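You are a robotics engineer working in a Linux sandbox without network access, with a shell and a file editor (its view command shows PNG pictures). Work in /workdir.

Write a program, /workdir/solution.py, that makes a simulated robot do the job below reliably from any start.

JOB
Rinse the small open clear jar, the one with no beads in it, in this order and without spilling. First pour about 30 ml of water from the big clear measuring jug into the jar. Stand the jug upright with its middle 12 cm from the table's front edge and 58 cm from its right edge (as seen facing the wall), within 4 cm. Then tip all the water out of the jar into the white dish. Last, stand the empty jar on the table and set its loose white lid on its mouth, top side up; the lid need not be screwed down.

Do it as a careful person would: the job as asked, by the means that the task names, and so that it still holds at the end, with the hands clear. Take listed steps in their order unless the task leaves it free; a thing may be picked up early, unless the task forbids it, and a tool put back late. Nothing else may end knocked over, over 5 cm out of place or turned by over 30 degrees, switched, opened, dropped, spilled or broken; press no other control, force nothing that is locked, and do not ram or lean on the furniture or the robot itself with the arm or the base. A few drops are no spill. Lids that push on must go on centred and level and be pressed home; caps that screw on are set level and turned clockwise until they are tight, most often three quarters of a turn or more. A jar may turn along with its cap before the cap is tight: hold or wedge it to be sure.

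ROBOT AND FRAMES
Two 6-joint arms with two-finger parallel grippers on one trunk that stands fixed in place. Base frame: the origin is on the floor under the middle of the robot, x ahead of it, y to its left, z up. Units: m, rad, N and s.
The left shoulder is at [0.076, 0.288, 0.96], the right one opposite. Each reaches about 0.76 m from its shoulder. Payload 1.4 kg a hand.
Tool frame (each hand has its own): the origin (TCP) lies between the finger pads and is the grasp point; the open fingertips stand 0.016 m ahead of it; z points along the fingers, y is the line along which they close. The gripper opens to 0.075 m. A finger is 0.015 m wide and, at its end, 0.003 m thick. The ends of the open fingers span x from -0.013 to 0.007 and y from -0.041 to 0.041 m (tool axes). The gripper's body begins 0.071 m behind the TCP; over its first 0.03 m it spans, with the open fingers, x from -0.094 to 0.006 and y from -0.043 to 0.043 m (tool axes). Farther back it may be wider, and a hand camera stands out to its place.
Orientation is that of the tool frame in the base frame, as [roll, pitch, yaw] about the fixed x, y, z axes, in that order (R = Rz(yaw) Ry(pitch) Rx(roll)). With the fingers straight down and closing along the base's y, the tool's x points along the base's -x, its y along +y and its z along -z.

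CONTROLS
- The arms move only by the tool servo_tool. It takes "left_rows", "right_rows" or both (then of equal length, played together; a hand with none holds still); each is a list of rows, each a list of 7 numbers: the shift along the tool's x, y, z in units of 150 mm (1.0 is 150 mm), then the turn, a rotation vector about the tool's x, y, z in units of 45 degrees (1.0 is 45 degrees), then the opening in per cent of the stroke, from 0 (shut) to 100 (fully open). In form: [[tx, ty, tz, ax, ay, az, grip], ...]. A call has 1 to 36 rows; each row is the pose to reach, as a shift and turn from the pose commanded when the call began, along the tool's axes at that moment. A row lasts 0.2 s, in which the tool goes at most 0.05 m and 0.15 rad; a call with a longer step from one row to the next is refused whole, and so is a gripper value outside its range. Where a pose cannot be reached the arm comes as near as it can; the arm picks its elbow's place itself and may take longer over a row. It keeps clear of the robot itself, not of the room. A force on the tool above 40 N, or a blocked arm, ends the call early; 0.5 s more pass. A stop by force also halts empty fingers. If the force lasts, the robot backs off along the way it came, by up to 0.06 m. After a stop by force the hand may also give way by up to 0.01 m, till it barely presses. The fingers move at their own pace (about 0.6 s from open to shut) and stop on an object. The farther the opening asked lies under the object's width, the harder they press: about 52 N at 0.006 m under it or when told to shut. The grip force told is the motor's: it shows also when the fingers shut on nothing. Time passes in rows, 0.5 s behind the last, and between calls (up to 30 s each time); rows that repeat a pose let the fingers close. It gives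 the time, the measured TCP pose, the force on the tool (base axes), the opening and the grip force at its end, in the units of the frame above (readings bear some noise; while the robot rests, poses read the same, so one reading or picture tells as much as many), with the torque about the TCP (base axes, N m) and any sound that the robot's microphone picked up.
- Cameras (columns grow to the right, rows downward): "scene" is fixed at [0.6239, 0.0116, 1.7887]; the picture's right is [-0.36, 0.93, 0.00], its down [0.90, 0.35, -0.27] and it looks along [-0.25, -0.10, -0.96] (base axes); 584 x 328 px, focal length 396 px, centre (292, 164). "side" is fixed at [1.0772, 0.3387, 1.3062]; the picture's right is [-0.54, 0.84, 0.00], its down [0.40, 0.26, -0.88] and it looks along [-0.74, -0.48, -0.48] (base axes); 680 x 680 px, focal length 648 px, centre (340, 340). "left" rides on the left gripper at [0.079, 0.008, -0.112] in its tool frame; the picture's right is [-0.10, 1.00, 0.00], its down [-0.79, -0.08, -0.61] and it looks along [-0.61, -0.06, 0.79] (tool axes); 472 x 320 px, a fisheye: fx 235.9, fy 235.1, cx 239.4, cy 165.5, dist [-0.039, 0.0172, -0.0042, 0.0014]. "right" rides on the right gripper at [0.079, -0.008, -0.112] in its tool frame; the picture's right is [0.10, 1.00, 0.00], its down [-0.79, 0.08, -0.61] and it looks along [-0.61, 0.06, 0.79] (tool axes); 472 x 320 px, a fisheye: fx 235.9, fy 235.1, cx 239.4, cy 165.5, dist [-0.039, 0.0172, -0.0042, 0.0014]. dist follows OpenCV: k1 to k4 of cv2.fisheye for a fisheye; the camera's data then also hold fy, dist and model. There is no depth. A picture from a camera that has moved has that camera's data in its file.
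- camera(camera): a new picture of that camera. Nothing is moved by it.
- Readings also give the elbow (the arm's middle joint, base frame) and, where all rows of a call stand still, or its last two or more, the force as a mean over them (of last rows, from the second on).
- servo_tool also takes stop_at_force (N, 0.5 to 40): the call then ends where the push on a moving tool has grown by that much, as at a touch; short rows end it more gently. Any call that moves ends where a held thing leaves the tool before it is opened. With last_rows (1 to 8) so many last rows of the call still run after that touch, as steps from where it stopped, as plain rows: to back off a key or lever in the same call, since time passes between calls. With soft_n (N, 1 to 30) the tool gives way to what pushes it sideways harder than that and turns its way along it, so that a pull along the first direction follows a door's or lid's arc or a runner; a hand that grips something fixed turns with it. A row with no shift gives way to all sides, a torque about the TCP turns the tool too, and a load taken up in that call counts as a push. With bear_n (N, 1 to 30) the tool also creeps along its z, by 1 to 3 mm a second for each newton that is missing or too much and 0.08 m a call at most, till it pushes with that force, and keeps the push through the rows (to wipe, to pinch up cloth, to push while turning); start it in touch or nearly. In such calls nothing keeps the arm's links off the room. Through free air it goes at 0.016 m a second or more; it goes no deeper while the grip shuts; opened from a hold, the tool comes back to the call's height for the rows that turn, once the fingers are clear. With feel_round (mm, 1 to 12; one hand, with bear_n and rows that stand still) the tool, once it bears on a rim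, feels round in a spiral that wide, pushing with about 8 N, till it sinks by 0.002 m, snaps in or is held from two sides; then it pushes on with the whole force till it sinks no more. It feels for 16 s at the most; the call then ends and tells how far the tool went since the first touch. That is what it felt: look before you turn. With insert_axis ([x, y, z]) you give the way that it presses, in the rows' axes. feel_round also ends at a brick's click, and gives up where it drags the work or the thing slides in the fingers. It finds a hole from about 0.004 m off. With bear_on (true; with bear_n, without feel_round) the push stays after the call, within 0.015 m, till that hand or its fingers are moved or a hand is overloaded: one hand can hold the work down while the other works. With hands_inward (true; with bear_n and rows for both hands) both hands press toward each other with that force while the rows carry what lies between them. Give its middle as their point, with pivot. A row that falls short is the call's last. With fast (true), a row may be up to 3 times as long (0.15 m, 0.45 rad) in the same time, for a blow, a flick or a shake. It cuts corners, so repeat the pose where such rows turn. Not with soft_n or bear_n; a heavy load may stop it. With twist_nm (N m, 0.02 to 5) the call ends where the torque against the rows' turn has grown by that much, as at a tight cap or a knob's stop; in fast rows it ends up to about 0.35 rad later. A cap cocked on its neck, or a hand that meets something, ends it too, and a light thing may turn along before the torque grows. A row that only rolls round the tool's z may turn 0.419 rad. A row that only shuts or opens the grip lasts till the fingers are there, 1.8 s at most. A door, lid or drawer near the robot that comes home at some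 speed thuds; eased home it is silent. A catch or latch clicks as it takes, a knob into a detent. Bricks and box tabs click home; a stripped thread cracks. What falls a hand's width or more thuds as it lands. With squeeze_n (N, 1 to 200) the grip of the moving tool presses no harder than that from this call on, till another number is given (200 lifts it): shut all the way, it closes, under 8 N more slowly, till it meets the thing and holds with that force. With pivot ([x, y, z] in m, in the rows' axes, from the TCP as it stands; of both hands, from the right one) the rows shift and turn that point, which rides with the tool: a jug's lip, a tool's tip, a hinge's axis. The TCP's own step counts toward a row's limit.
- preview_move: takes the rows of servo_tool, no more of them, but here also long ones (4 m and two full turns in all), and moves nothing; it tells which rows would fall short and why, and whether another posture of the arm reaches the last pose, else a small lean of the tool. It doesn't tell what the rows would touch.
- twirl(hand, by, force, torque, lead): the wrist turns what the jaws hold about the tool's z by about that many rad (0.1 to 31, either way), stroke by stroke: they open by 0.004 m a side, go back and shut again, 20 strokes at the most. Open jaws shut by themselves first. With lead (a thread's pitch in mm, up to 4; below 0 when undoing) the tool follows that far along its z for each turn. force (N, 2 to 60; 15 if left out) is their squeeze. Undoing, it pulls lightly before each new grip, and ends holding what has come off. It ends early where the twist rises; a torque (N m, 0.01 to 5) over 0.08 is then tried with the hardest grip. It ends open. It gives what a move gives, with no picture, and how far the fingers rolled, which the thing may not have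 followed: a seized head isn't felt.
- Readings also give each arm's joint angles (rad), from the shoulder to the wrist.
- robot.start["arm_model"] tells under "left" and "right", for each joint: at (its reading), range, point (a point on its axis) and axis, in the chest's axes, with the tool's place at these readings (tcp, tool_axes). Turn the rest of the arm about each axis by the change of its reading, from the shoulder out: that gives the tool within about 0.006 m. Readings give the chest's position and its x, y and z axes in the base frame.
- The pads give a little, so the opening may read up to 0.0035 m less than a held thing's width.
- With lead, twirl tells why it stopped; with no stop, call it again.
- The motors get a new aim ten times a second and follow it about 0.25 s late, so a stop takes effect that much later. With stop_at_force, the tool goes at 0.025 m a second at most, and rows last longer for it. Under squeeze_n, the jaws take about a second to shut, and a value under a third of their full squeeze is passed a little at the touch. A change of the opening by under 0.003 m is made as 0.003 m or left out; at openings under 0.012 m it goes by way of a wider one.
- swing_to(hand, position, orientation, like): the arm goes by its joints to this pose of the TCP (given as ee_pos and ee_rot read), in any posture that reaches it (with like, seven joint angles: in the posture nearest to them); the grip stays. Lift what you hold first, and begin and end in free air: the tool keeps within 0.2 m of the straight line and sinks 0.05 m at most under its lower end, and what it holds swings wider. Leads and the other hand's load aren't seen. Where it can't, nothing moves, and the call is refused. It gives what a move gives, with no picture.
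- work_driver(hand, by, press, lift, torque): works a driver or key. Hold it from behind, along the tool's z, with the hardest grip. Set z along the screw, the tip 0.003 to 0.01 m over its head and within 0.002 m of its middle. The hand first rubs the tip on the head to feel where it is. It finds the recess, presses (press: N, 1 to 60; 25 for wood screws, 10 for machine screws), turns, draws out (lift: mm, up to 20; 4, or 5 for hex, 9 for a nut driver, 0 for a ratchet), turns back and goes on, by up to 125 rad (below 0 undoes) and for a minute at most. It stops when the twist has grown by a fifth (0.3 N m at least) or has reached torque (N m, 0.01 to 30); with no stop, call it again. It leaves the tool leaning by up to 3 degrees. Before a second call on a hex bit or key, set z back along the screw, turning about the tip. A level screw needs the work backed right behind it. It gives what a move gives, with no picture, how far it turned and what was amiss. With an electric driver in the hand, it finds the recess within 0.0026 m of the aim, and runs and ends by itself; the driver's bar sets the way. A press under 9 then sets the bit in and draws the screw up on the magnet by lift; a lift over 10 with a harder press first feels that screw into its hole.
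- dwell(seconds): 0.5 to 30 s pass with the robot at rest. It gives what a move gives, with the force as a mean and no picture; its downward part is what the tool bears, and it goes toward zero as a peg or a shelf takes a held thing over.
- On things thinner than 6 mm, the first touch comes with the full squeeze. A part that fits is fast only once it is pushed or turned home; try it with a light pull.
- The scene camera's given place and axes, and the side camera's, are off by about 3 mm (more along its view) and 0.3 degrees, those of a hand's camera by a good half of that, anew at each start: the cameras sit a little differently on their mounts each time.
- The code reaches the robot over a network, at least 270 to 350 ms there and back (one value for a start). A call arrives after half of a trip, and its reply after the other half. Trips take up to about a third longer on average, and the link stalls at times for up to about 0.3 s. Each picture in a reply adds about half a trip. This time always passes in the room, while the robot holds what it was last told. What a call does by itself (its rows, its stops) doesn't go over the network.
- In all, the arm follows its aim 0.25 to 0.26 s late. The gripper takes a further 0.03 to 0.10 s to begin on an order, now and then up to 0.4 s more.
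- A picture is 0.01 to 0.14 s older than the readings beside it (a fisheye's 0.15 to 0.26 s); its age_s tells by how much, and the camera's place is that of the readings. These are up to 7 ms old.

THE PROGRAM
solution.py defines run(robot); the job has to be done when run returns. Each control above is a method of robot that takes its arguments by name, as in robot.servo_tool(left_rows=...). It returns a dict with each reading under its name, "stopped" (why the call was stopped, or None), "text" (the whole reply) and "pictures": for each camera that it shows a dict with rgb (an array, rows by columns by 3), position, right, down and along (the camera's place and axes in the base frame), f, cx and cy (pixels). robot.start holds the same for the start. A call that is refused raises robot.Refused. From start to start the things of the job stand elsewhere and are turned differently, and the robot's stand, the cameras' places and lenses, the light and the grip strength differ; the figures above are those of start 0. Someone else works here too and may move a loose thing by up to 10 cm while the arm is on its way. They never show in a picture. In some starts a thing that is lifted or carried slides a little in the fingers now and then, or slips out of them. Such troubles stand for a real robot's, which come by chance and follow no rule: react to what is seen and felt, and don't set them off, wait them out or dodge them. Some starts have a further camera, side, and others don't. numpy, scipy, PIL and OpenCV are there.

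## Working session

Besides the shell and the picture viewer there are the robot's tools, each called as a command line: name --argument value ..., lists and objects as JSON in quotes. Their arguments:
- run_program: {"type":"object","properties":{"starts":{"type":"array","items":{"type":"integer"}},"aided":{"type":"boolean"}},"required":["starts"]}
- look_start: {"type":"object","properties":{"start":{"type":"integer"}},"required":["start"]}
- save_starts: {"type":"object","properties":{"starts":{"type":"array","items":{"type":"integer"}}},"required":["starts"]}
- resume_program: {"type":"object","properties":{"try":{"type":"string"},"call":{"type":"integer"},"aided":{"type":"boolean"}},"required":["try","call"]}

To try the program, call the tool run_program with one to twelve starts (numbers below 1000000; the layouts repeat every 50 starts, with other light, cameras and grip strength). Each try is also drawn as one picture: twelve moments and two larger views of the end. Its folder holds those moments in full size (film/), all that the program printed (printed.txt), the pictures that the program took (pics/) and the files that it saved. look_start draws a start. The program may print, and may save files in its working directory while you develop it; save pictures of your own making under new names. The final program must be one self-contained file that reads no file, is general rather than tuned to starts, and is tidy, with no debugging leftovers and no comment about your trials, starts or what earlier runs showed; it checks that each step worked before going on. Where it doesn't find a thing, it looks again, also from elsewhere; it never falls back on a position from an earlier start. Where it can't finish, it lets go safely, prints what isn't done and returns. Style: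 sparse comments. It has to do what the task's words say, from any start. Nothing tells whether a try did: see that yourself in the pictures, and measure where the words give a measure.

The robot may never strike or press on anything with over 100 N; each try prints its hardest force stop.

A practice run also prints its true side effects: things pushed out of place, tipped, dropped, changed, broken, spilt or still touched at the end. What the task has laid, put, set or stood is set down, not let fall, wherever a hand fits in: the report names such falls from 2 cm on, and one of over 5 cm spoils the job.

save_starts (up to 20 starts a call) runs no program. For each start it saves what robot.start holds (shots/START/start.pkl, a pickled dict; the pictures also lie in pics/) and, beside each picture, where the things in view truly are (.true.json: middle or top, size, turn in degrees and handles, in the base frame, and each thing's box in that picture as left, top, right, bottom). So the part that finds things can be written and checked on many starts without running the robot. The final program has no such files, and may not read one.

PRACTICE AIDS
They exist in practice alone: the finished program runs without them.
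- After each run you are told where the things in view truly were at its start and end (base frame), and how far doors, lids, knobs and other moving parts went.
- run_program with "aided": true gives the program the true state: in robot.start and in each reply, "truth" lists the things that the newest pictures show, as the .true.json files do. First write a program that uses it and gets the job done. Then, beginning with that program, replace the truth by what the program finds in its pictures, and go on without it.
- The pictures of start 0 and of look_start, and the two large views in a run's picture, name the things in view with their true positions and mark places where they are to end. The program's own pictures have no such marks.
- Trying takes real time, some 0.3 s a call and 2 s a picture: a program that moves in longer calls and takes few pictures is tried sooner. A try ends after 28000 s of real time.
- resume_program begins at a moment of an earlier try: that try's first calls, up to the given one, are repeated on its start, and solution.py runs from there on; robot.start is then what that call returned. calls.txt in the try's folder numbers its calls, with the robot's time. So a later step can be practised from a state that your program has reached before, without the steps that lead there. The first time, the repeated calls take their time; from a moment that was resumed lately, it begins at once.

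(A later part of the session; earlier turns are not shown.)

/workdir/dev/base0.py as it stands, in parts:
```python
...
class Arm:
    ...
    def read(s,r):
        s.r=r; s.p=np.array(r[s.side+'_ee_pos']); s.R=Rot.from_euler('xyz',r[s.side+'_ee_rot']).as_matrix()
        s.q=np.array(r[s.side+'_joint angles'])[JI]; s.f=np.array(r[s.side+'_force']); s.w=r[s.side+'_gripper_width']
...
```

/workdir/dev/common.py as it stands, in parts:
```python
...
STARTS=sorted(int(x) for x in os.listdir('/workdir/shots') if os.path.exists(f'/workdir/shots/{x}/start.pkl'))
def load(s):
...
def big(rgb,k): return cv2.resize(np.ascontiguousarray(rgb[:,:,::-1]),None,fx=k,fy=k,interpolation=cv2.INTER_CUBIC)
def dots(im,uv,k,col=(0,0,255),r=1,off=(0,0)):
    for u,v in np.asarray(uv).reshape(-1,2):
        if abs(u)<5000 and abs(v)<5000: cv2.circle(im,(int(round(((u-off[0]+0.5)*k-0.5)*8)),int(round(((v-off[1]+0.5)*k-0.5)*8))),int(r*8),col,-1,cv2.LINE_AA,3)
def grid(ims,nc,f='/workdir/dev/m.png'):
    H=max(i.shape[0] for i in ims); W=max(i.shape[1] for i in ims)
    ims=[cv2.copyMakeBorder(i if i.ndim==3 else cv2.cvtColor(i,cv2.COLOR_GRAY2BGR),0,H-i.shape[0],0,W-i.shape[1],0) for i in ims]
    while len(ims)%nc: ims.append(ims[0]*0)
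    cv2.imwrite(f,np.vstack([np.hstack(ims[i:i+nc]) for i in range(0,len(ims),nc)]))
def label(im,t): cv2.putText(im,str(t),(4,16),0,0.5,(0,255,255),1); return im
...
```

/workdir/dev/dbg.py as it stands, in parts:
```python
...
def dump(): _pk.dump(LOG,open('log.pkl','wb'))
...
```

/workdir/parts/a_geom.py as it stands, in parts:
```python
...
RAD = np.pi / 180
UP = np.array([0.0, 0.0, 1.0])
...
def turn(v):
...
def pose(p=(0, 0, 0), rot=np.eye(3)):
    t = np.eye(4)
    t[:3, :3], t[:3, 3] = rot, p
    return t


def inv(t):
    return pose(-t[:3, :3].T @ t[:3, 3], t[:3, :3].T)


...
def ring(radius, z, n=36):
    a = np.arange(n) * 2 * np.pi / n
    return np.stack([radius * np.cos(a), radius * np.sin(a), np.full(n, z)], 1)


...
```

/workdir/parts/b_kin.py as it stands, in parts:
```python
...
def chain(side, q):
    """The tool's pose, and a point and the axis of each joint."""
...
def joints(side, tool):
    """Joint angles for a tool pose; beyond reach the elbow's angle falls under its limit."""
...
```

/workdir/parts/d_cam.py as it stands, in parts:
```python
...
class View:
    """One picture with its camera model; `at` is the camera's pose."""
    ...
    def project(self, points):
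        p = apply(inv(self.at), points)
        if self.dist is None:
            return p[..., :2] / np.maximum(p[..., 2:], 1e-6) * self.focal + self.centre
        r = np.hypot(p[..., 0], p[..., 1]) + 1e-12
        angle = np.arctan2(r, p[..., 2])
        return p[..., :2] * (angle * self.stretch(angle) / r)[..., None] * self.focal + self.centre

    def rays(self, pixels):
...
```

```bash
cd /workdir; cat >> dev/common.py <<'E'
def runlog(n,s='*'): return pickle.load(open(glob.glob(f'/workdir/runs/{int(n):03d}_start{s}')[0]+'/log.pkl','rb'))
def tool_of(r,side): return pose(r[side+'_ee_pos'],Rotation.from_euler('xyz',r[side+'_ee_rot']).as_matrix())
def tr(r,name,L=None):
    c=[t for t in r.get('truth',[]) if t['name']==name]
    if name=='sorting dish':
        tb=[t for t in (L[0][2] if L else r)['truth'] if t['name']=='work table'][0]['top'][:2]
        c=[t for t in c if min(np.linalg.norm(np.array(t['centre'][:2])-tb-o) for o in ([-.07,.33],[.01,.42]))>0.01]
    return c[0] if c else None
E
cat > dev/t.py <<'E'
exec(open('dev/common.py').read())
L=runlog(11,21); ims=[]
for i,(n,kw,r,nt) in enumerate(L):
    if n=='camera' and kw['camera'] in('left','right'):
        V=View(r['pictures'][kw['camera']]); im=big(V.rgb,1.1)
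        for nm,rad,z in(('spare bead jar',0.023,0.046),('jar lid',0.0225,0.012),('sorting dish',0.04,0.023)):
            c=tr(L[0][2],nm,L)['centre']; dots(im,V.project(ring(rad,0.76+z,16)+[c[0],c[1],0]),1.1,r=0.8)
        ims.append(label(im,i))
grid(ims,3)
E
python3 dev/t.py
```

```text
(no output)
```

View /workdir/dev/m.png

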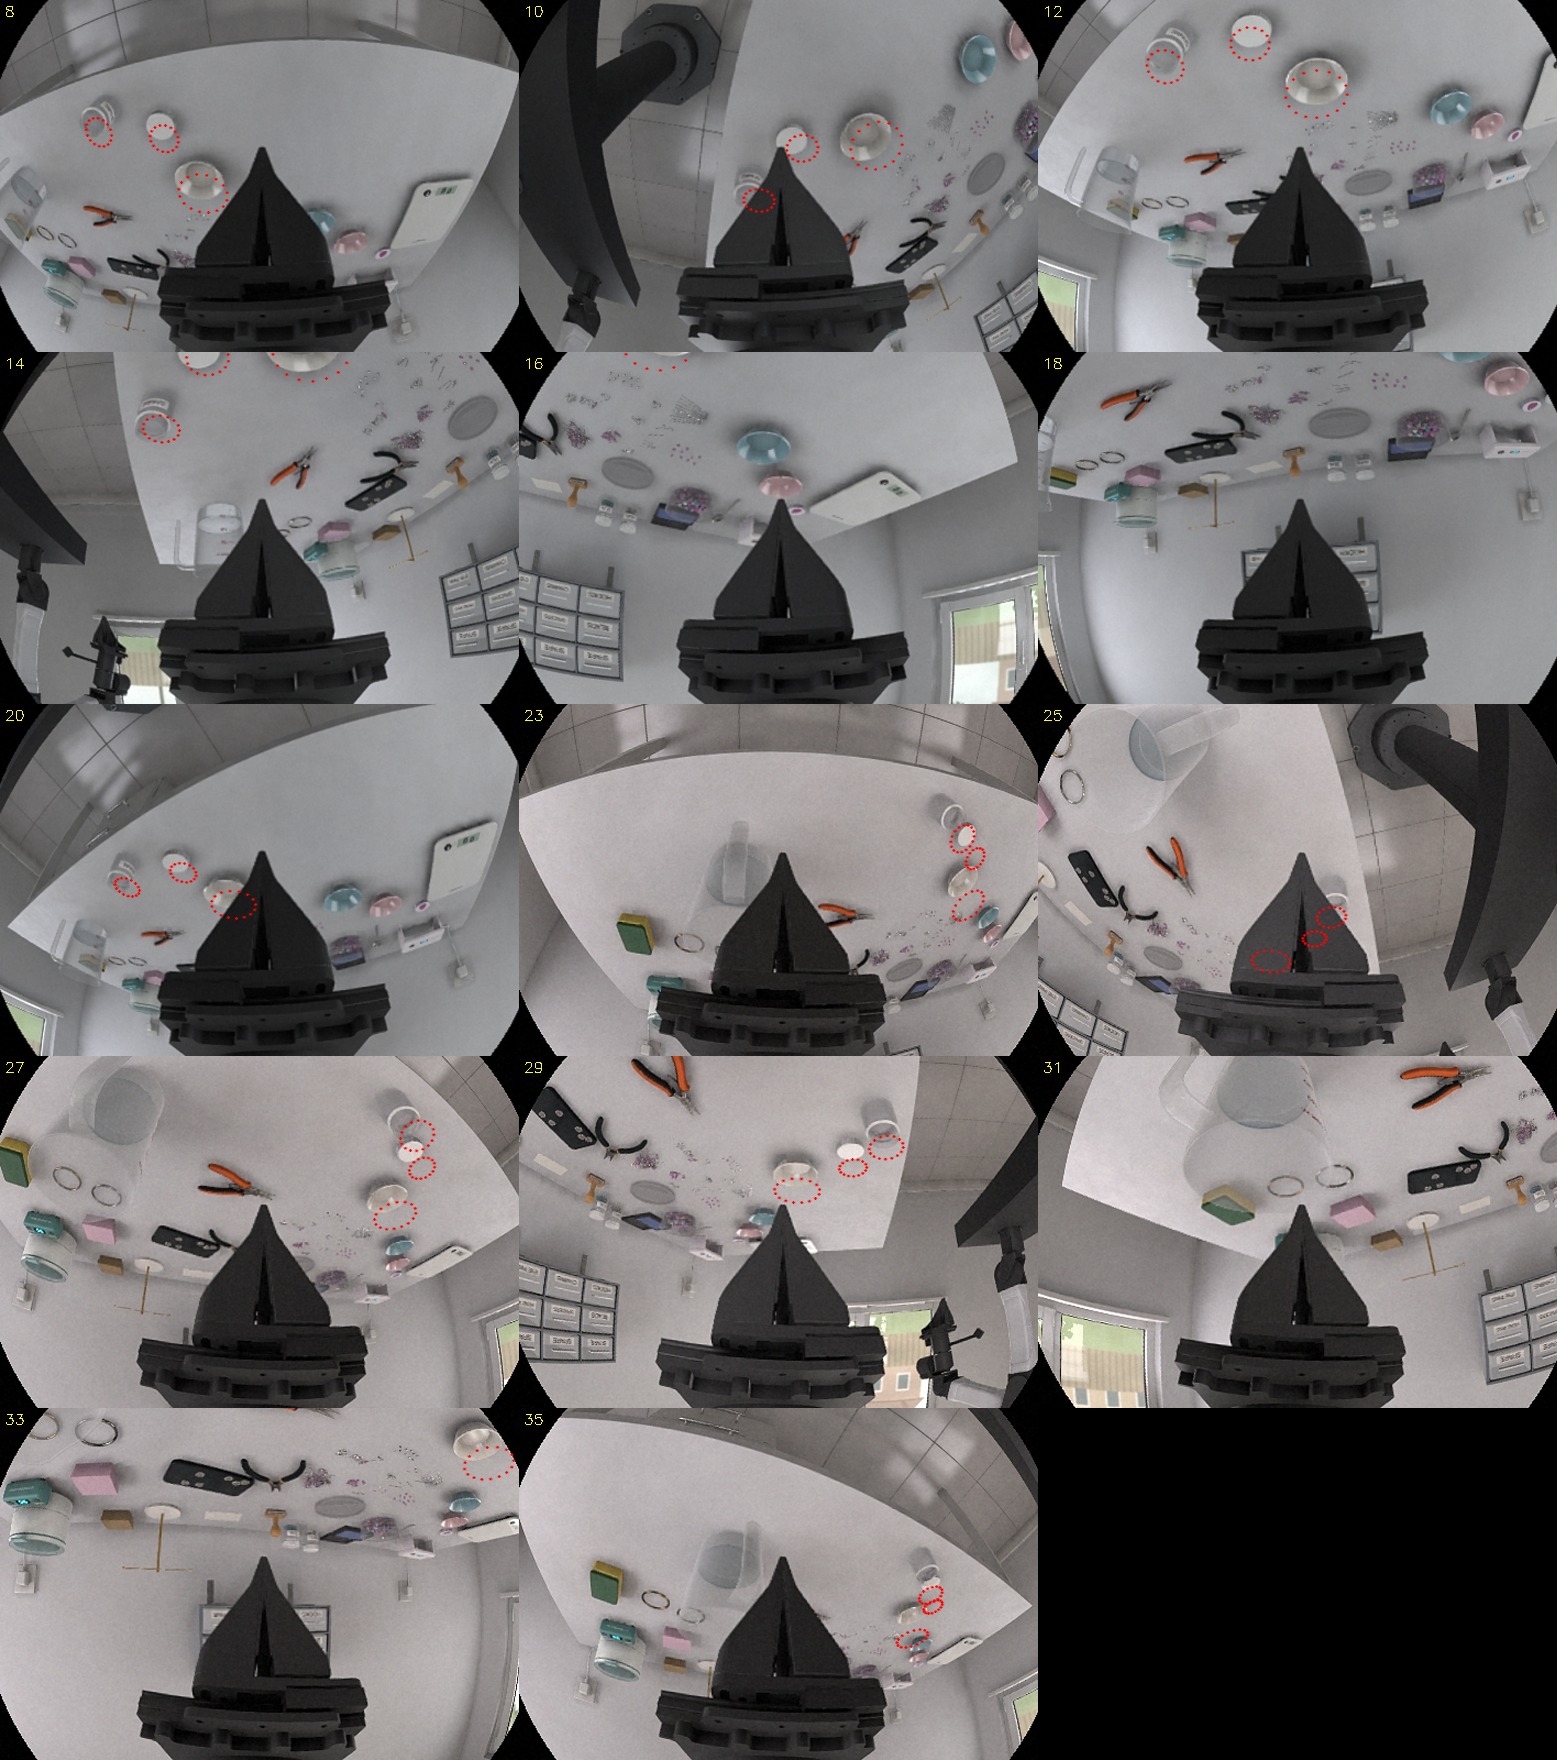

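```bash
cd /workdir; cat > dev/align.py <<'E'
from scipy.optimize import least_squares, minimize
def samp(im,uv): 
    uv=np.asarray(uv,np.float32); sh=uv.shape[:-1]; u=uv.reshape(-1,2)
    return ndimage.map_coordinates(im,[u[:,1],u[:,0]],order=1,mode='nearest').reshape(sh)
def feat(V): return np.log(V.rgb.astype(np.float32).mean(2)+30)
def handmask(V):
    m=np.ones(V.rgb.shape[:2],np.float32); cv2.fillPoly(m,[np.array([[230,122],[246,122],[320,230],[375,240],[375,320],[105,320],[105,240],[160,230]])],0)
    yy,xx=np.mgrid[:320,:472]; m[np.hypot(xx-239,yy-165)>250]=0; m[:2]=0;m[-2:]=0;m[:,:2]=0;m[:,-2:]=0
    return m
def align(S,V,T,tb,x0=None):
    xs=np.arange(tb[0]-0.4,tb[0]+0.15,0.003); ys=np.arange(tb[1]-0.7,tb[1]+0.7,0.003)
    X,Y=np.meshgrid(xs,ys,indexing='ij'); P=np.stack([X,Y,X*0+0.767],-1)
    us=S.project(P); ms=(us[...,0]>2)&(us[...,0]<S.rgb.shape[1]-3)&(us[...,1]>2)&(us[...,1]<S.rgb.shape[0]-3)
    A=samp(feat(S),us); F=feat(V); M=handmask(V); at0=V.at.copy(); C=inv(T)@at0
    ms&=np.linalg.norm(P-at0[:3,3],axis=-1)<0.55
    ms&=cv2.dilate(cv2.erode((A<np.median(A)-0.45).astype('u1'),np.ones((25,25))),np.ones((41,41)))==0
    def bp(a,m,s):
        g=lambda z,k: cv2.GaussianBlur(z.astype(np.float32),(0,0),k)
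        return np.clip(g(a*m,s)/(g(m,s)+1e-4)-g(a*m,3*s)/(g(m,3*s)+1e-4),-0.12,0.12)*m
    def ncc(x,s):
        V.at=T@pose(x[3:]*0.003,turn(x[:3]*RAD))@C; uv=V.project(P).astype(np.float32)
        B=cv2.remap(F,uv[...,0],uv[...,1],1); m=(cv2.remap(M,uv[...,0],uv[...,1],1)*ms).astype(np.float32)
        a,b=bp(A,m,s),bp(B,m,s); return -(a*b).sum()/np.sqrt((a*a).sum()*(b*b).sum()+1e-9)
    if x0 is None: x0=min((np.array([a,b,0,0,0,0.]) for a in (-4,-2,0,2,4) for b in (-6,-4,-2,0,2,4,6)),key=lambda x:ncc(x,4))
    x=x0
    for s in(3,1.2):
        r=minimize(lambda x:ncc(x,s)+2e-4*(x[3:]@x[3:]),x,method='BFGS',options=dict(eps=0.08,maxiter=25,gtol=1e-3)); x=r.x
    sc=-ncc(x,1.2); V.at=at0
    return x,sc
E
cat > dev/t.py <<'E'
exec(open('dev/common.py').read()); exec(open('dev/align.py').read())
s=int(sys.argv[1]); L=runlog(11,s); S=[View(r['pictures']['scene']) for n,kw,r,nt in L if kw.get('camera')=='scene'][0]; tb=tr(L[0][2],'work table')['top']; out=[]
for i,(n,kw,r,nt) in enumerate(L):
    if n=='servo_tool': last=r
    if n=='camera' and kw['camera'] in('left','right'):
        side=kw['camera']; V=View(r['pictures'][side]); T=tool_of(last,side)
        x,sc=align(S,V,T,tb); q=joints(side,T); out.append((side,q,x,sc))
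        print(s,i,side,np.round(q/RAD).astype(int),'rot',np.round(x[:3],1),'t(world)',np.round(T[:3,:3]@x[3:]*3,1),'%.2f'%sc,flush=True)
pickle.dump(out,open(f'/tmp/al{s}.pkl','wb'))
E
export OMP_NUM_THREADS=1 OPENBLAS_NUM_THREADS=1; (python3 dev/t.py 21 > /tmp/a21; python3 dev/t.py 7 > /tmp/a7) & python3 dev/t.py 44 > /tmp/a44; wait; cat /tmp/a21 /tmp/a44 /tmp/a7
```

```text
21 8 left [-8 21 79 80  1  8] rot [-0.7 -2.6 -2.9] t(world) [-0.4 -6.2 -1.1] 0.65
21 10 left [-22  25  74  81  -1 -48] rot [-4.5 -3.1 -0.9] t(world) [-8.  -0.4 -4.7] 0.70
21 12 left [-21  24  79  58   1   1] rot [-0.1 -4.6 -1.7] t(world) [-4.4 -4.7 -3. ] 0.74
21 14 left [-18  35  62  64 -24 -48] rot [-2.8 -2.8  0.8] t(world) [-1.4  0.5  0.8] 0.78
21 16 left [-10  31  69  60  23  46] rot [ 2.4 -2.9 -2.3] t(world) [ 0.4 -5.8  3.3] 0.88
21 18 left [-16  34  71  30   0   1] rot [-0.4 -4.9 -0.8] t(world) [-0.1 -4.1  0.1] 0.79
21 20 left [ -1   0 106  64  -4 -19] rot [-0.5 -1.8 -4. ] t(world) [-3.  -4.4 -1.8] 0.58
21 23 right [ 8 21 80 80  0 -8] rot [-4.1 -2.6  3.1] t(world) [ 0.2 -1.9 -0.1] 0.55
21 25 right [22 25 74 81  1 48] rot [-1.5 -4.1  2.8] t(world) [-0.3 -1.3  2.3] 0.77
21 27 right [21 24 78 58 -1 -1] rot [-3.6 -2.2  1.8] t(world) [ 0.1 -1.6 -0.3] 0.62
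21 29 right [18 35 62 64 24 48] rot [-1.7 -5.   1.6] t(world) [-2.4 -8.9  6.8] 0.70
21 31 right [ 11  31  69  60 -23 -47] rot [-4.8  2.   4.5] t(world) [-2.  -1.1 -0.5] 0.68
21 33 right [16 34 71 30  0  0] rot [-4.4 -2.5  2.1] t(world) [ -5.2 -11.1   7.5] 0.72
21 35 right [  1   0 105  65   3  19] rot [-0.3 -3.2  1.8] t(world) [-0.5 -0.4 -1. ] 0.34
44 8 left [-8 21 80 80  0  8] rot [-1.1 -5.2  2.3] t(world) [-2.2  1.3  0.8] 0.77
44 10 left [-22  25  74  81  -1 -49] rot [-3.9 -4.6  2.8] t(world) [-1.4 10.9 -6.6] 0.66
44 12 left [-21  24  78  58   1   1] rot [-0.1 -4.4  2.9] t(world) [-3.1  4.5  4.2] 0.60
44 14 left [-18  35  62  64 -23 -48] rot [-2.8 -2.8  3.4] t(world) [-1.2 -0.1  7.4] 0.74
44 16 left [-10  31  69  59  22  46] rot [ 2.  -2.4  1.3] t(world) [-2.  -4.8  6.2] 0.73
44 18 left [-16  34  71  30   0   1] rot [-2.4 -4.   2.6] t(world) [  0.9 -10.9   4.6] 0.70
44 20 left [ -1  -1 106  64  -3 -19] rot [-2.6 -4.   2.8] t(world) [ 6.6  0.6 -6. ] 0.67
44 23 right [ 8 21 79 80 -1 -8] rot [-1.  -2.3  2.9] t(world) [ 0.  -1.4  0.4] 0.74
44 25 right [22 25 74 81  1 48] rot [ 0.1 -0.6  3. ] t(world) [ 0.6 -4.6  9.1] 0.74
44 27 right [21 23 79 57 -1 -1] rot [-1.3 -1.6  2.4] t(world) [-1.5 -4.9  2.7] 0.61
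44 29 right [18 35 62 64 23 48] rot [-0.4 -1.   2. ] t(world) [  2.2 -10.3   6.3] 0.80
44 31 right [ 10  31  69  60 -22 -46] rot [-3.   1.2  4.1] t(world) [ 1.8 -3.3 -3.9] 0.66
44 33 right [16 34 71 30  0 -1] rot [-1.3 -1.   2.7] t(world) [-4.8 -8.5  6.7] 0.80
44 35 right [  1   0 105  65   3  18] rot [ 1.  -1.6  2.7] t(world) [0.9 0.  1.3] 0.74
7 8 left [-8 22 79 80  1  8] rot [-0.3 -2.3 -0.7] t(world) [0.3 0.3 0.1] 0.67
7 10 left [-22  25  74  81  -1 -48] rot [-3.2 -1.9 -0.9] t(world) [-7.3 -0.7 -4.9] 0.70
7 12 left [-21  23  79  58   1   1] rot [-0.2 -2.4  0. ] t(world) [-0.4 -0.2  0.1] 0.59
7 14 left [-18  35  62  64 -24 -48] rot [-1.7 -1.7  0.3] t(world) [-2.1 -0.6  0.7] 0.83
7 16 left [-10  31  69  60  23  46] rot [ 1.7 -1.3 -0.8] t(world) [-1.  -0.6 -0.2] 0.68
7 18 left [-16  34  71  30   0   1] rot [-0.4 -2.6 -0.5] t(world) [-7.3  2.7  3.8] 0.85
7 20 left [ -1   0 106  65  -3 -19] rot [-2.  -3.2 -0.5] t(world) [-1.8 -3.2 -6.3] 0.67
7 23 right [ 8 21 79 80 -1 -8] rot [-3.6  3.2  4. ] t(world) [ 7.2 -2.  -8.1] 0.80
7 25 right [22 25 74 81  1 48] rot [-3.2  0.   3.4] t(world) [ 2.5 -0.6 -1.4] 0.74
7 27 right [21 23 79 58 -1 -1] rot [-3.   2.1  2. ] t(world) [ 6.3 -7.4 -8.6] 0.56
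7 29 right [18 35 62 63 24 48] rot [-3.1  0.2  3.2] t(world) [ 2.1 -2.5 -3.5] 0.78
7 31 right [ 11  31  69  60 -23 -46] rot [-0.6  5.8  2.7] t(world) [ 4.6 -5.2 -9.6] 0.59
7 33 right [16 34 71 30  0  0] rot [-1.2  2.9  2.9] t(world) [ 0.8 -1.8 -4.6] 0.75
7 35 right [  1   0 106  65   3  19] rot [-3.4  1.3  2.9] t(world) [ 5.7 -0.  -0.9] 0.72
```

```bash
cd /workdir; cat > dev/manh.py <<'E'
from scipy.optimize import least_squares
def straight_edges(V):
    g=cv2.GaussianBlur(np.log(V.rgb.astype(np.float32).mean(2)+25),(0,0),1.0)
    gx,gy=cv2.Scharr(g,cv2.CV_32F,1,0)/32,cv2.Scharr(g,cv2.CV_32F,0,1)/32
    a,b,c=(cv2.GaussianBlur(m,(0,0),3.0) for m in (gx*gx-gy*gy,2*gx*gy,gx*gx+gy*gy))
    coh=np.hypot(a,b)/(c+1e-9); mag=np.hypot(gx,gy)
    yy,xx=np.mgrid[:g.shape[0],:g.shape[1]]
    ok=(coh>0.8)&(mag>0.006)&(mag*mag>c)&(np.hypot(xx-V.centre[0],yy-V.centre[1])<245)&(np.minimum(yy,319-yy)>5)&(np.minimum(xx,471-xx)>5)
    hand=np.zeros(g.shape,'u1'); cv2.fillPoly(hand,[np.array([[225,118],[251,118],[325,225],[380,235],[380,320],[100,320],[100,235],[152,225]])],1); ok&=hand==0
    p=np.stack([xx[ok],yy[ok]],1).astype(float); ang=0.5*np.arctan2(b[ok],a[ok]); t=np.stack([-np.sin(ang),np.cos(ang)],1)
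    d=V.rays(p)@V.at[:3,:3]; n=np.cross(d,V.rays(p+t)@V.at[:3,:3]); n/=np.linalg.norm(n,axis=1)[:,None]
    return d,n,np.clip((coh[ok]-0.78)/0.2,0,1),p
def off_axis(d,n,rot):
    r=(n@rot.T)/np.sqrt(np.maximum(1-(d@rot.T)**2,0.05)); return np.abs(r).min(1)
def hand_rot(q,e): return chain('left',q+np.r_[0,0,0,e])[0][:3,:3]
def fit(obs,e0=None):
    from scipy.optimize import minimize
    def cost(e,s): return -sum((w*np.exp(-0.5*(off_axis(d,n,hand_rot(q,e*RAD)@C)/(s*RAD))**2)).sum() for q,C,d,n,w in obs)
    g=np.arange(-6,7,3.); e=min((np.array([a,b,c]) for a in g for b in g for c in g),key=lambda e:cost(e,3))
    for s in (2.5,1.2): e=minimize(cost,e,args=(s,),method='Nelder-Mead',options=dict(xatol=0.03,fatol=0.5,initial_simplex=e+np.r_[np.zeros((1,3)),np.eye(3)])).x
    return e,-cost(e,1.2)
E
cat > dev/t.py <<'E'
exec(open('dev/common.py').read()); exec(open('dev/manh.py').read())
for s in (21,44,7):
  L=runlog(11,s); O={'left':[],'right':[]}
  for i,(n,kw,r,nt) in enumerate(L):
    if n=='servo_tool': last=r
    if n=='camera' and kw['camera'] in('left','right'):
        side=kw['camera']; V=View(r['pictures'][side]); T=tool_of(last,side); q=joints(side,T)
        d,n,w,p=straight_edges(V); o=(q,(inv(T)@V.at)[:3,:3],d,n,w); O[side].append(o)
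        e,sc=fit([o]); print(s,i,side,np.round(q/RAD).astype(int),np.round(e,1),int(sc),int(w.sum()))
  for side in O: print('  ALL',side,fit(O[side]))
E
time python3 dev/t.py
```

```text
21 8 left [-8 21 79 80  1  8] [-3.7  0.4  1.1] 2302 5251
21 10 left [-22  25  74  81  -1 -48] [-3.7  0.6  1.6] 1766 5831
21 12 left [-21  24  79  58   1   1] [-3.3  1.   1.1] 1589 5170
21 14 left [-18  35  62  64 -24 -48] [-3.3  1.2  1.2] 2100 5472
21 16 left [-10  31  69  60  23  46] [-3.7  0.9  0.7] 3127 6766
21 18 left [-16  34  71  30   0   1] [-3.4  3.5  2.3] 1012 4448
21 20 left [ -1   0 106  64  -4 -19] [-3.7  0.8  1.2] 2837 5617
21 23 right [ 8 21 80 80  0 -8] [-3.   2.5 -3.6] 2188 4475
21 25 right [22 25 74 81  1 48] [-3.   3.9 -3.4] 1710 4990
21 27 right [21 24 78 58 -1 -1] [-3.1  3.1 -2.8] 1296 4398
21 29 right [18 35 62 64 24 48] [-3.7  3.2 -3.3] 2059 4922
21 31 right [ 11  31  69  60 -23 -47] [-2.7  3.4 -2.8] 2689 6198
21 33 right [16 34 71 30  0  0] [-4.1  0.3 -4.2] 1073 4670
21 35 right [  1   0 105  65   3  19] [-3.9  4.1 -3.3] 2553 4990
  ALL left (array([-3.5167,  1.0266,  1.1682]), np.float64(14656.963522772401))
  ALL right (array([-3.126 ,  3.4229, -3.2037]), np.float64(13212.166235848421))
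44 8 left [-8 21 80 80  0  8] [-3.1 -0.2 -2.3] 2356 6605
44 10 left [-22  25  74  81  -1 -49] [-2.9 -1.4 -1.8] 1964 6506
44 12 left [-21  24  78  58   1   1] [-3.5 -0.2 -2.4] 1741 6019
44 14 left [-18  35  62  64 -23 -48] [-4.   0.2 -2.2] 2100 5569
44 16 left [-10  31  69  59  22  46] [-3.4 -0.4 -3. ] 3162 7524
44 18 left [-16  34  71  30   0   1] [-3.6  0.  -2.6] 1352 5831
44 20 left [ -1  -1 106  64  -3 -19] [-3.4 -0.4 -2.4] 2879 6967
44 23 right [ 8 21 79 80 -1 -8] [-1.2  1.3 -3. ] 2409 6662
44 25 right [22 25 74 81  1 48] [-1.4  0.6 -3. ] 2272 6538
44 27 right [21 23 79 57 -1 -1] [-0.7 -1.1 -2.2] 1560 5418
44 29 right [18 35 62 64 23 48] [-0.9  0.2 -3.2] 2333 5706
44 31 right [ 10  31  69  60 -22 -46] [-1.6  0.9 -2.5] 2561 7543
44 33 right [16 34 71 30  0 -1] [-1.3 -0.  -2.5] 1090 5332
44 35 right [  1   0 105  65   3  18] [-1.2  1.1 -2.9] 2535 6075
  ALL left (array([-3.3263, -0.1669, -2.3891]), np.float64(15330.48927449151))
  ALL right (array([-1.2614,  0.4426, -2.9798]), np.float64(14462.503446412646))
7 8 left [-8 22 79 80  1  8] [-1.5  0.8  0.8] 1591 4568
7 10 left [-22  25  74  81  -1 -48] [-1.7 -0.5  0.6] 1859 6202
7 12 left [-21  23  79  58   1   1] [-2.   0.2 -0.1] 1106 5221
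7 14 left [-18  35  62  64 -24 -48] [-2.   0.6  0.3] 2037 5468
7 16 left [-10  31  69  60  23  46] [-2.5  0.2 -0.1] 3126 7707
7 18 left [-16  34  71  30   0   1] [-2.9  1.   0.8] 1531 6175
7 20 left [ -1   0 106  65  -3 -19] [-2.5 -0.4  0.3] 2465 5646
7 23 right [ 8 21 79 80 -1 -8] [ 1.7  6.4 -3.2] 1577 4385
7 25 right [22 25 74 81  1 48] [ 2.4  2.8 -3.5] 2049 5886
7 27 right [21 23 79 58 -1 -1] [ 2.   2.3 -2.9] 1046 4601
7 29 right [18 35 62 63 24 48] [ 1.9  1.8 -3.1] 2404 5864
7 31 right [ 11  31  69  60 -23 -46] [ 2.5  2.7 -3.2] 2206 6180
7 33 right [16 34 71 30  0  0] [ 2.3  1.3 -2.1] 1116 5346
7 35 right [  1   0 106  65   3  19] [ 2.   1.9 -3.1] 2051 5032
  ALL left (array([-2.3085,  0.3686,  0.2599]), np.float64(13524.299330103353))
  ALL right (array([ 2.1912,  2.112 , -3.0913]), np.float64(12181.40519383493))
real	0m11.718s
user	0m11.472s
sys	0m0.177s
```

```bash
cd /workdir; cat > dev/t.py <<'E'
exec(open('dev/common.py').read())
C=[]
for s in STARTS:
    d,T=load(s); V=View(d['pictures']['side']); c=np.array(T['spare bead jar']['centre']); uv=V.project(c); D=np.linalg.norm(c-V.at[:3,3])
    if 50<uv[0]<630 and 50<uv[1]<630: C.append((D/V.focal[0],s,V,c,T))
C.sort(key=lambda t:t[0]); ims=[]
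for px,s,V,c,T in C[:8]:
    h=0.042/px; uv=V.project(c); x0,y0=int(uv[0]-h),int(uv[1]-h); k=380/(2*h)
    im=big(V.rgb[y0:y0+int(2*h),x0:x0+int(2*h)],k); im=np.clip((im.astype(float)-np.median(im))*2+128,0,255).astype('u1')
    e=V.at[:3,3]-c; side=np.cross(UP,e); side/=np.linalg.norm(side)
    for z in (0,0.04,0.046,0.058):
        for r in (-0.023,-0.02,0.02,0.023): dots(im,V.project(np.r_[c[:2],0.76+z]+r*side),k,r=1.2,off=(x0,y0))
    ims.append(label(im,'%d el %d'%(s,np.arcsin(e[2]/np.linalg.norm(e))/RAD)))
    print(T['spare bead jar'],T['jar lid']['size'],T['sorting dish']['size']) if len(ims)==1 else 0
for px,s,V,c,T in C[:4]:
    c=np.array(T['jar lid']['centre']); h=0.042/px; uv=V.project(c); x0,y0=max(0,int(uv[0]-h)),int(uv[1]-h); k=380/(2*h)
    im=big(V.rgb[y0:y0+int(2*h),x0:x0+int(2*h)],k); im=np.clip((im.astype(float)-np.median(im))*2+128,0,255).astype('u1'); ims.append(im)
grid(ims,4)
E
python3 dev/t.py
```

```text
{'name': 'spare bead jar', 'centre': [0.608, 0.119, 0.789], 'size': [0.046, 0.046, 0.058], 'yaw': 113.0, 'tilt': 0, 'foot_top_z': [0.76, 0.818], 'box': [200, 175, 221, 205]} [0.045, 0.045, 0.012] [0.08, 0.078, 0.023]
```

View /workdir/dev/m.png

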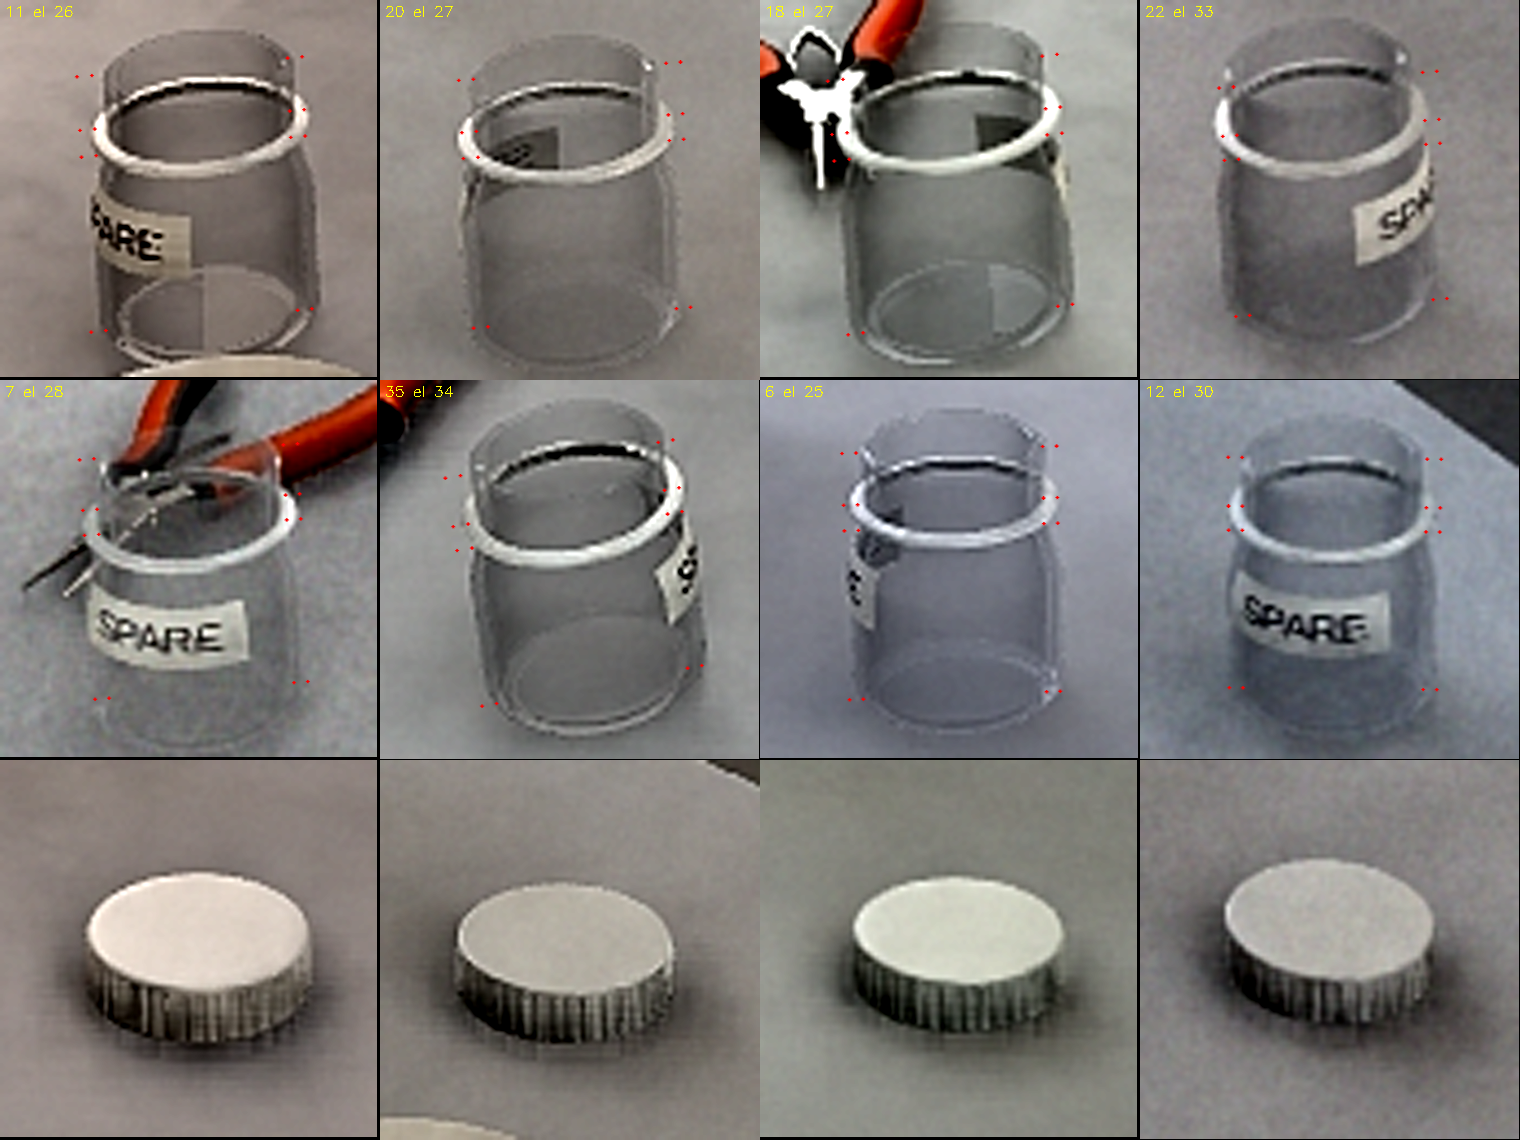

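```bash
cd /workdir; cat > dev/t.py <<'E'
exec(open('dev/common.py').read())
for side in ('left','right'):
    P=[];Q=[]
    for s in STARTS:
        d,T=load(s); t=tool_of(d,side); P.append(np.r_[t[:3,3],np.arccos(-t[2,2])/RAD]); Q.append(joints(side,t)/RAD)
    print(side,np.min(P,0),np.max(P,0)); print(np.min(Q,0),np.max(Q,0))
    print(np.round([p for p in P if p[2]<0.95],2).tolist())
n=0;m=0
for s in STARTS:
    d,T=load(s); tb=T['work table']['top']; out=[]
    for cam in ('scene','side'):
        V=View(d['pictures'][cam]); h,w=V.rgb.shape[:2]
        def vis(P): uv=V.project(P); return ((uv[:,0]>4)&(uv[:,0]<w-4)&(uv[:,1]>4)&(uv[:,1]<h-4))
        xs=np.linspace(tb[0]-0.4,tb[0]+0.3,70); ys=np.linspace(tb[1]-0.7,tb[1]+0.7,140)
        out+=[vis(np.stack([xs,xs*0+tb[1]-0.75,xs*0+0.76],1)).sum(),vis(np.stack([xs,xs*0+tb[1]+0.75,xs*0+0.76],1)).sum(),vis(np.stack([ys*0+tb[0]-0.4,ys,ys*0+0.76],1)).sum()]
    V=View(d['pictures']['scene']); h,w=V.rgb.shape[:2]
    out+=[[int(vis(np.array([T[k]['centre']]))[0]) for k in('water jug','spare bead jar','jar lid','sorting dish') if k in T]]
    if out[0]<10 or sum(out[-1])<4: print(s,[int(o) for o in out[:-1]],out[-1],end='; ')
E
python3 dev/t.py
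```

```text
left [0.2395 0.1091 0.8845 0.2356] [0.3982 0.3028 1.0336 1.1948]
[-39.0459   0.7556  83.9054  59.722   -0.6502  -0.3627] [ 0.3033 26.7697 93.332  88.3976  0.5151 38.9557]
[[0.4, 0.3, 0.89, 0.52], [0.4, 0.3, 0.89, 0.44], [0.4, 0.3, 0.89, 0.52], [0.4, 0.3, 0.88, 0.44]]
right [ 0.2429 -0.5468  0.8727  0.1946] [ 0.498  -0.1185  1.0332  3.1842]
[-39.5105   4.2357  53.0455  53.2025  -0.7743 -38.0722] [ 38.2785  52.4021 118.4358  87.4386   0.4379  39.1879]
[[0.4, -0.3, 0.88, 0.38], [0.31, -0.3, 0.88, 0.51], [0.5, -0.3, 0.87, 0.42], [0.4, -0.3, 0.88, 0.67], [0.4, -0.3, 0.88, 0.39], [0.4, -0.3, 0.88, 0.44], [0.31, -0.3, 0.88, 0.34], [0.4, -0.3, 0.88, 0.56], [0.4, -0.3, 0.89, 0.44], [0.32, -0.55, 0.89, 0.66], [0.4, -0.3, 0.88, 0.67], [0.4, -0.3, 0.88, 0.48], [0.5, -0.3, 0.87, 0.33], [0.31, -0.3, 0.88, 0.48], [0.5, -0.3, 0.87, 0.29], [0.31, -0.3, 0.88, 0.57], [0.4, -0.3, 0.88, 0.51], [0.4, -0.3, 0.89, 0.59], [0.4, -0.3, 0.88, 0.58], [0.31, -0.3, 0.88, 0.19], [0.4, -0.3, 0.88, 0.39], [0.4, -0.3, 0.88, 0.52], [0.4, -0.3, 0.88, 0.45], [0.4, -0.3, 0.88, 0.38], [0.4, -0.3, 0.88, 0.64], [0.31, -0.3, 0.88, 0.78], [0.4, -0.3, 0.88, 0.39], [0.4, -0.3, 0.88, 0.55], [0.4, -0.3, 0.89, 0.44], [0.4, -0.3, 0.88, 0.36], [0.3, -0.3, 0.88, 0.54]]
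4 [0, 0, 108, 24, 0, 122] [1, 1, 1, 1]; 6 [0, 58, 123, 25, 0, 101] [1, 1, 1, 1]; 9 [0, 29, 114, 0, 38, 103] [1, 1, 1, 1]; 10 [0, 0, 105, 38, 0, 109] [1, 1, 1, 1]; 11 [0, 14, 112, 41, 0, 97] [1, 1, 1, 1]; 14 [0, 4, 104, 0, 24, 110] [1, 1, 1, 1]; 17 [3, 43, 140, 70, 0, 107] [1, 1, 1, 1]; 18 [0, 53, 140, 39, 0, 106] [1, 1, 1, 1]; 21 [0, 0, 89, 29, 0, 114] [1, 1, 1, 1]; 27 [0, 0, 140, 0, 19, 114] [1, 1, 1, 1]; 29 [0, 0, 115, 0, 49, 102] [1, 1, 1, 1]; 31 [0, 44, 101, 70, 0, 100] [1, 1, 1, 1]; 32 [5, 0, 89, 54, 0, 116] [1, 1, 1, 1]; 34 [0, 0, 113, 0, 27, 116] [1, 1, 1, 1]; 35 [0, 0, 97, 46, 0, 100] [1, 1, 1, 1]; 37 [0, 39, 119, 70, 0, 101] [1, 1, 1, 1]; 41 [5, 70, 140, 0, 22, 111] [1, 1, 1, 1]; 42 [0, 26, 125, 0, 16, 120] [1, 1, 1, 1]; 43 [8, 35, 109, 0, 24, 136] [1, 1, 1, 1]; 44 [4, 16, 113, 25, 0, 104] [1, 1, 1, 1]; 47 [0, 70, 118, 0, 23, 120] [1, 1, 1, 1]; 
```

```bash
cd /workdir; cat >> dev/common.py <<'E'
def moves(L,side):
    C=tool_of(L[0][2],side); q=joints(side,C); out=[]
    for i,(n,kw,r,nt) in enumerate(L):
        if n!='servo_tool': continue
        rows=kw.get(side+'_rows'); qn=joints(side,tool_of(r,side))
        if rows:
            path=[joints(side,C@pose(np.array(w[:3])*0.15,turn(np.array(w[3:6])*np.pi/4))) for w in rows]
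            w=rows[-1]; C=C@pose(np.array(w[:3])*0.15,turn(np.array(w[3:6])*np.pi/4))
            out.append((i,np.array(path),q,qn))
        q=qn
    return out
E
cat > dev/t.py <<'E'
exec(open('dev/common.py').read())
for s in (21,44,7):
  L=runlog(11,s)
  for side in('left','right'):
    M=moves(L,side); print(s,side)
    for j in range(6):
        up=[(p[-1,j]-b[j])/RAD for i,p,a,b in M if b[j]-a[j]>1.5*RAD]; dn=[(p[-1,j]-b[j])/RAD for i,p,a,b in M if b[j]-a[j]<-1.5*RAD]
        print('  ',j,np.round(up,2),np.round(dn,2))
E
python3 dev/t.py
```

```text
21 left
   0 [-0.01  0.12  0.09  0.21  0.48] [-0.14 -0.2  -0.2 ]
   1 [0.45 0.55 0.57 0.59] [-0.4  -0.58 -0.63 -0.62 -0.3 ]
   2 [ 0.31  0.46  0.09 -0.07  0.02  0.48] [-0.32 -0.48 -0.55]
   3 [0.19 0.14 0.29 0.59] [-0.18 -0.33 -0.2  -0.12 -0.61]
   4 [ 0.05  0.14  0.38 -0.01] [-0.02 -0.43 -0.51 -0.23]
   5 [ 0.1   0.24  0.22 -0.  ] [ 0.08 -0.44 -0.34 -0.46 -0.18]
21 right
   0 [0.28 0.31 0.21] [-0.26 -0.1  -0.17  0.06 -0.38]
   1 [0.76 0.41 0.38 0.77] [-0.23 -0.81 -0.84 -0.46 -0.46]
   2 [ 0.57  0.23  0.6   0.39 -0.34  0.25] [-0.79 -0.3  -0.12]
   3 [ 0.28 -0.08  0.5   0.34] [-0.27 -0.31 -0.66 -0.4  -0.26]
   4 [0.26 0.34 0.08] [-0.18 -0.26  0.14]
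   5 [0.26 0.11 0.48 0.23] [-0.53 -0.2  -0.59 -0.14 -0.08]
44 left
   0 [-0.02  0.26  0.23  0.18  0.24] [-0.25 -0.32 -0.35]
   1 [0.78 0.63 0.45 0.56] [-0.43 -0.7   0.   -0.5 ]
   2 [ 0.19  0.45  0.43  0.1  -0.    0.12] [-0.72 -0.5   0.02]
   3 [ 0.34  0.17 -0.3   0.37  0.27] [-0.15 -0.37 -0.64 -0.14 -0.78]
   4 [0.31 0.63 0.2 ] [-0.48 -0.09 -0.21]
   5 [0.11 0.38 0.5  0.19] [-0.12 -0.08 -0.44 -0.26 -0.43]
44 right
   0 [0.26 0.28 0.36] [-0.19 -0.28 -0.03 -0.52 -0.49]
   1 [0.35 0.16 0.26 0.91] [-0.59 -0.44 -0.56 -0.57 -0.31 -0.43]
   2 [-0.51  0.43  0.21  0.15 -0.02  0.59] [-0.3   0.1   0.01]
   3 [ 0.37  0.08 -0.22  0.06  0.08  0.19] [-0.5  -0.22 -0.03 -0.42]
   4 [0.52 0.08 0.23] [-0.26 -0.7   0.18]
   5 [0.05 0.46 0.35 0.06 0.53] [-0.01 -0.11 -0.62  0.21]
7 left
   0 [-0.04  0.25  0.19  0.08  0.39] [-0.33 -0.24 -0.16]
   1 [0.46 0.29 0.43 0.69] [-0.18 -0.46 -0.72 -0.18 -0.41]
   2 [0.54 0.06 0.21 0.21 0.27 0.11] [-0.39 -0.13 -0.01]
   3 [ 0.21 -0.09  0.1   0.05] [-0.28 -0.07 -0.37 -0.06 -0.32]
   4 [0.04 0.09 0.6  0.2 ] [-0.07 -0.36 -0.27 -0.22]
   5 [0.14 0.27 0.58 0.27] [-0.05 -0.27 -0.28 -0.25 -0.39]
7 right
   0 [0.23 0.14 0.18] [-0.41 -0.12 -0.32 -0.16 -0.05]
   1 [0.4  0.43 0.74 0.65] [-0.89 -0.36 -0.73 -0.48 -0.41]
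   2 [-0.29  0.25  0.2  -0.07  0.14  0.3 ] [-0.41 -0.38 -0.66]
   3 [-0.    0.07  0.33  0.31  0.2 ] [-0.11 -0.51  0.14 -0.53]
   4 [0.12 0.39 0.31] [ 0.04 -0.14 -0.2 ]
   5 [0.13 0.57 0.16 0.19 0.07] [-0.12 -0.39 -0.42 -0.38]
```

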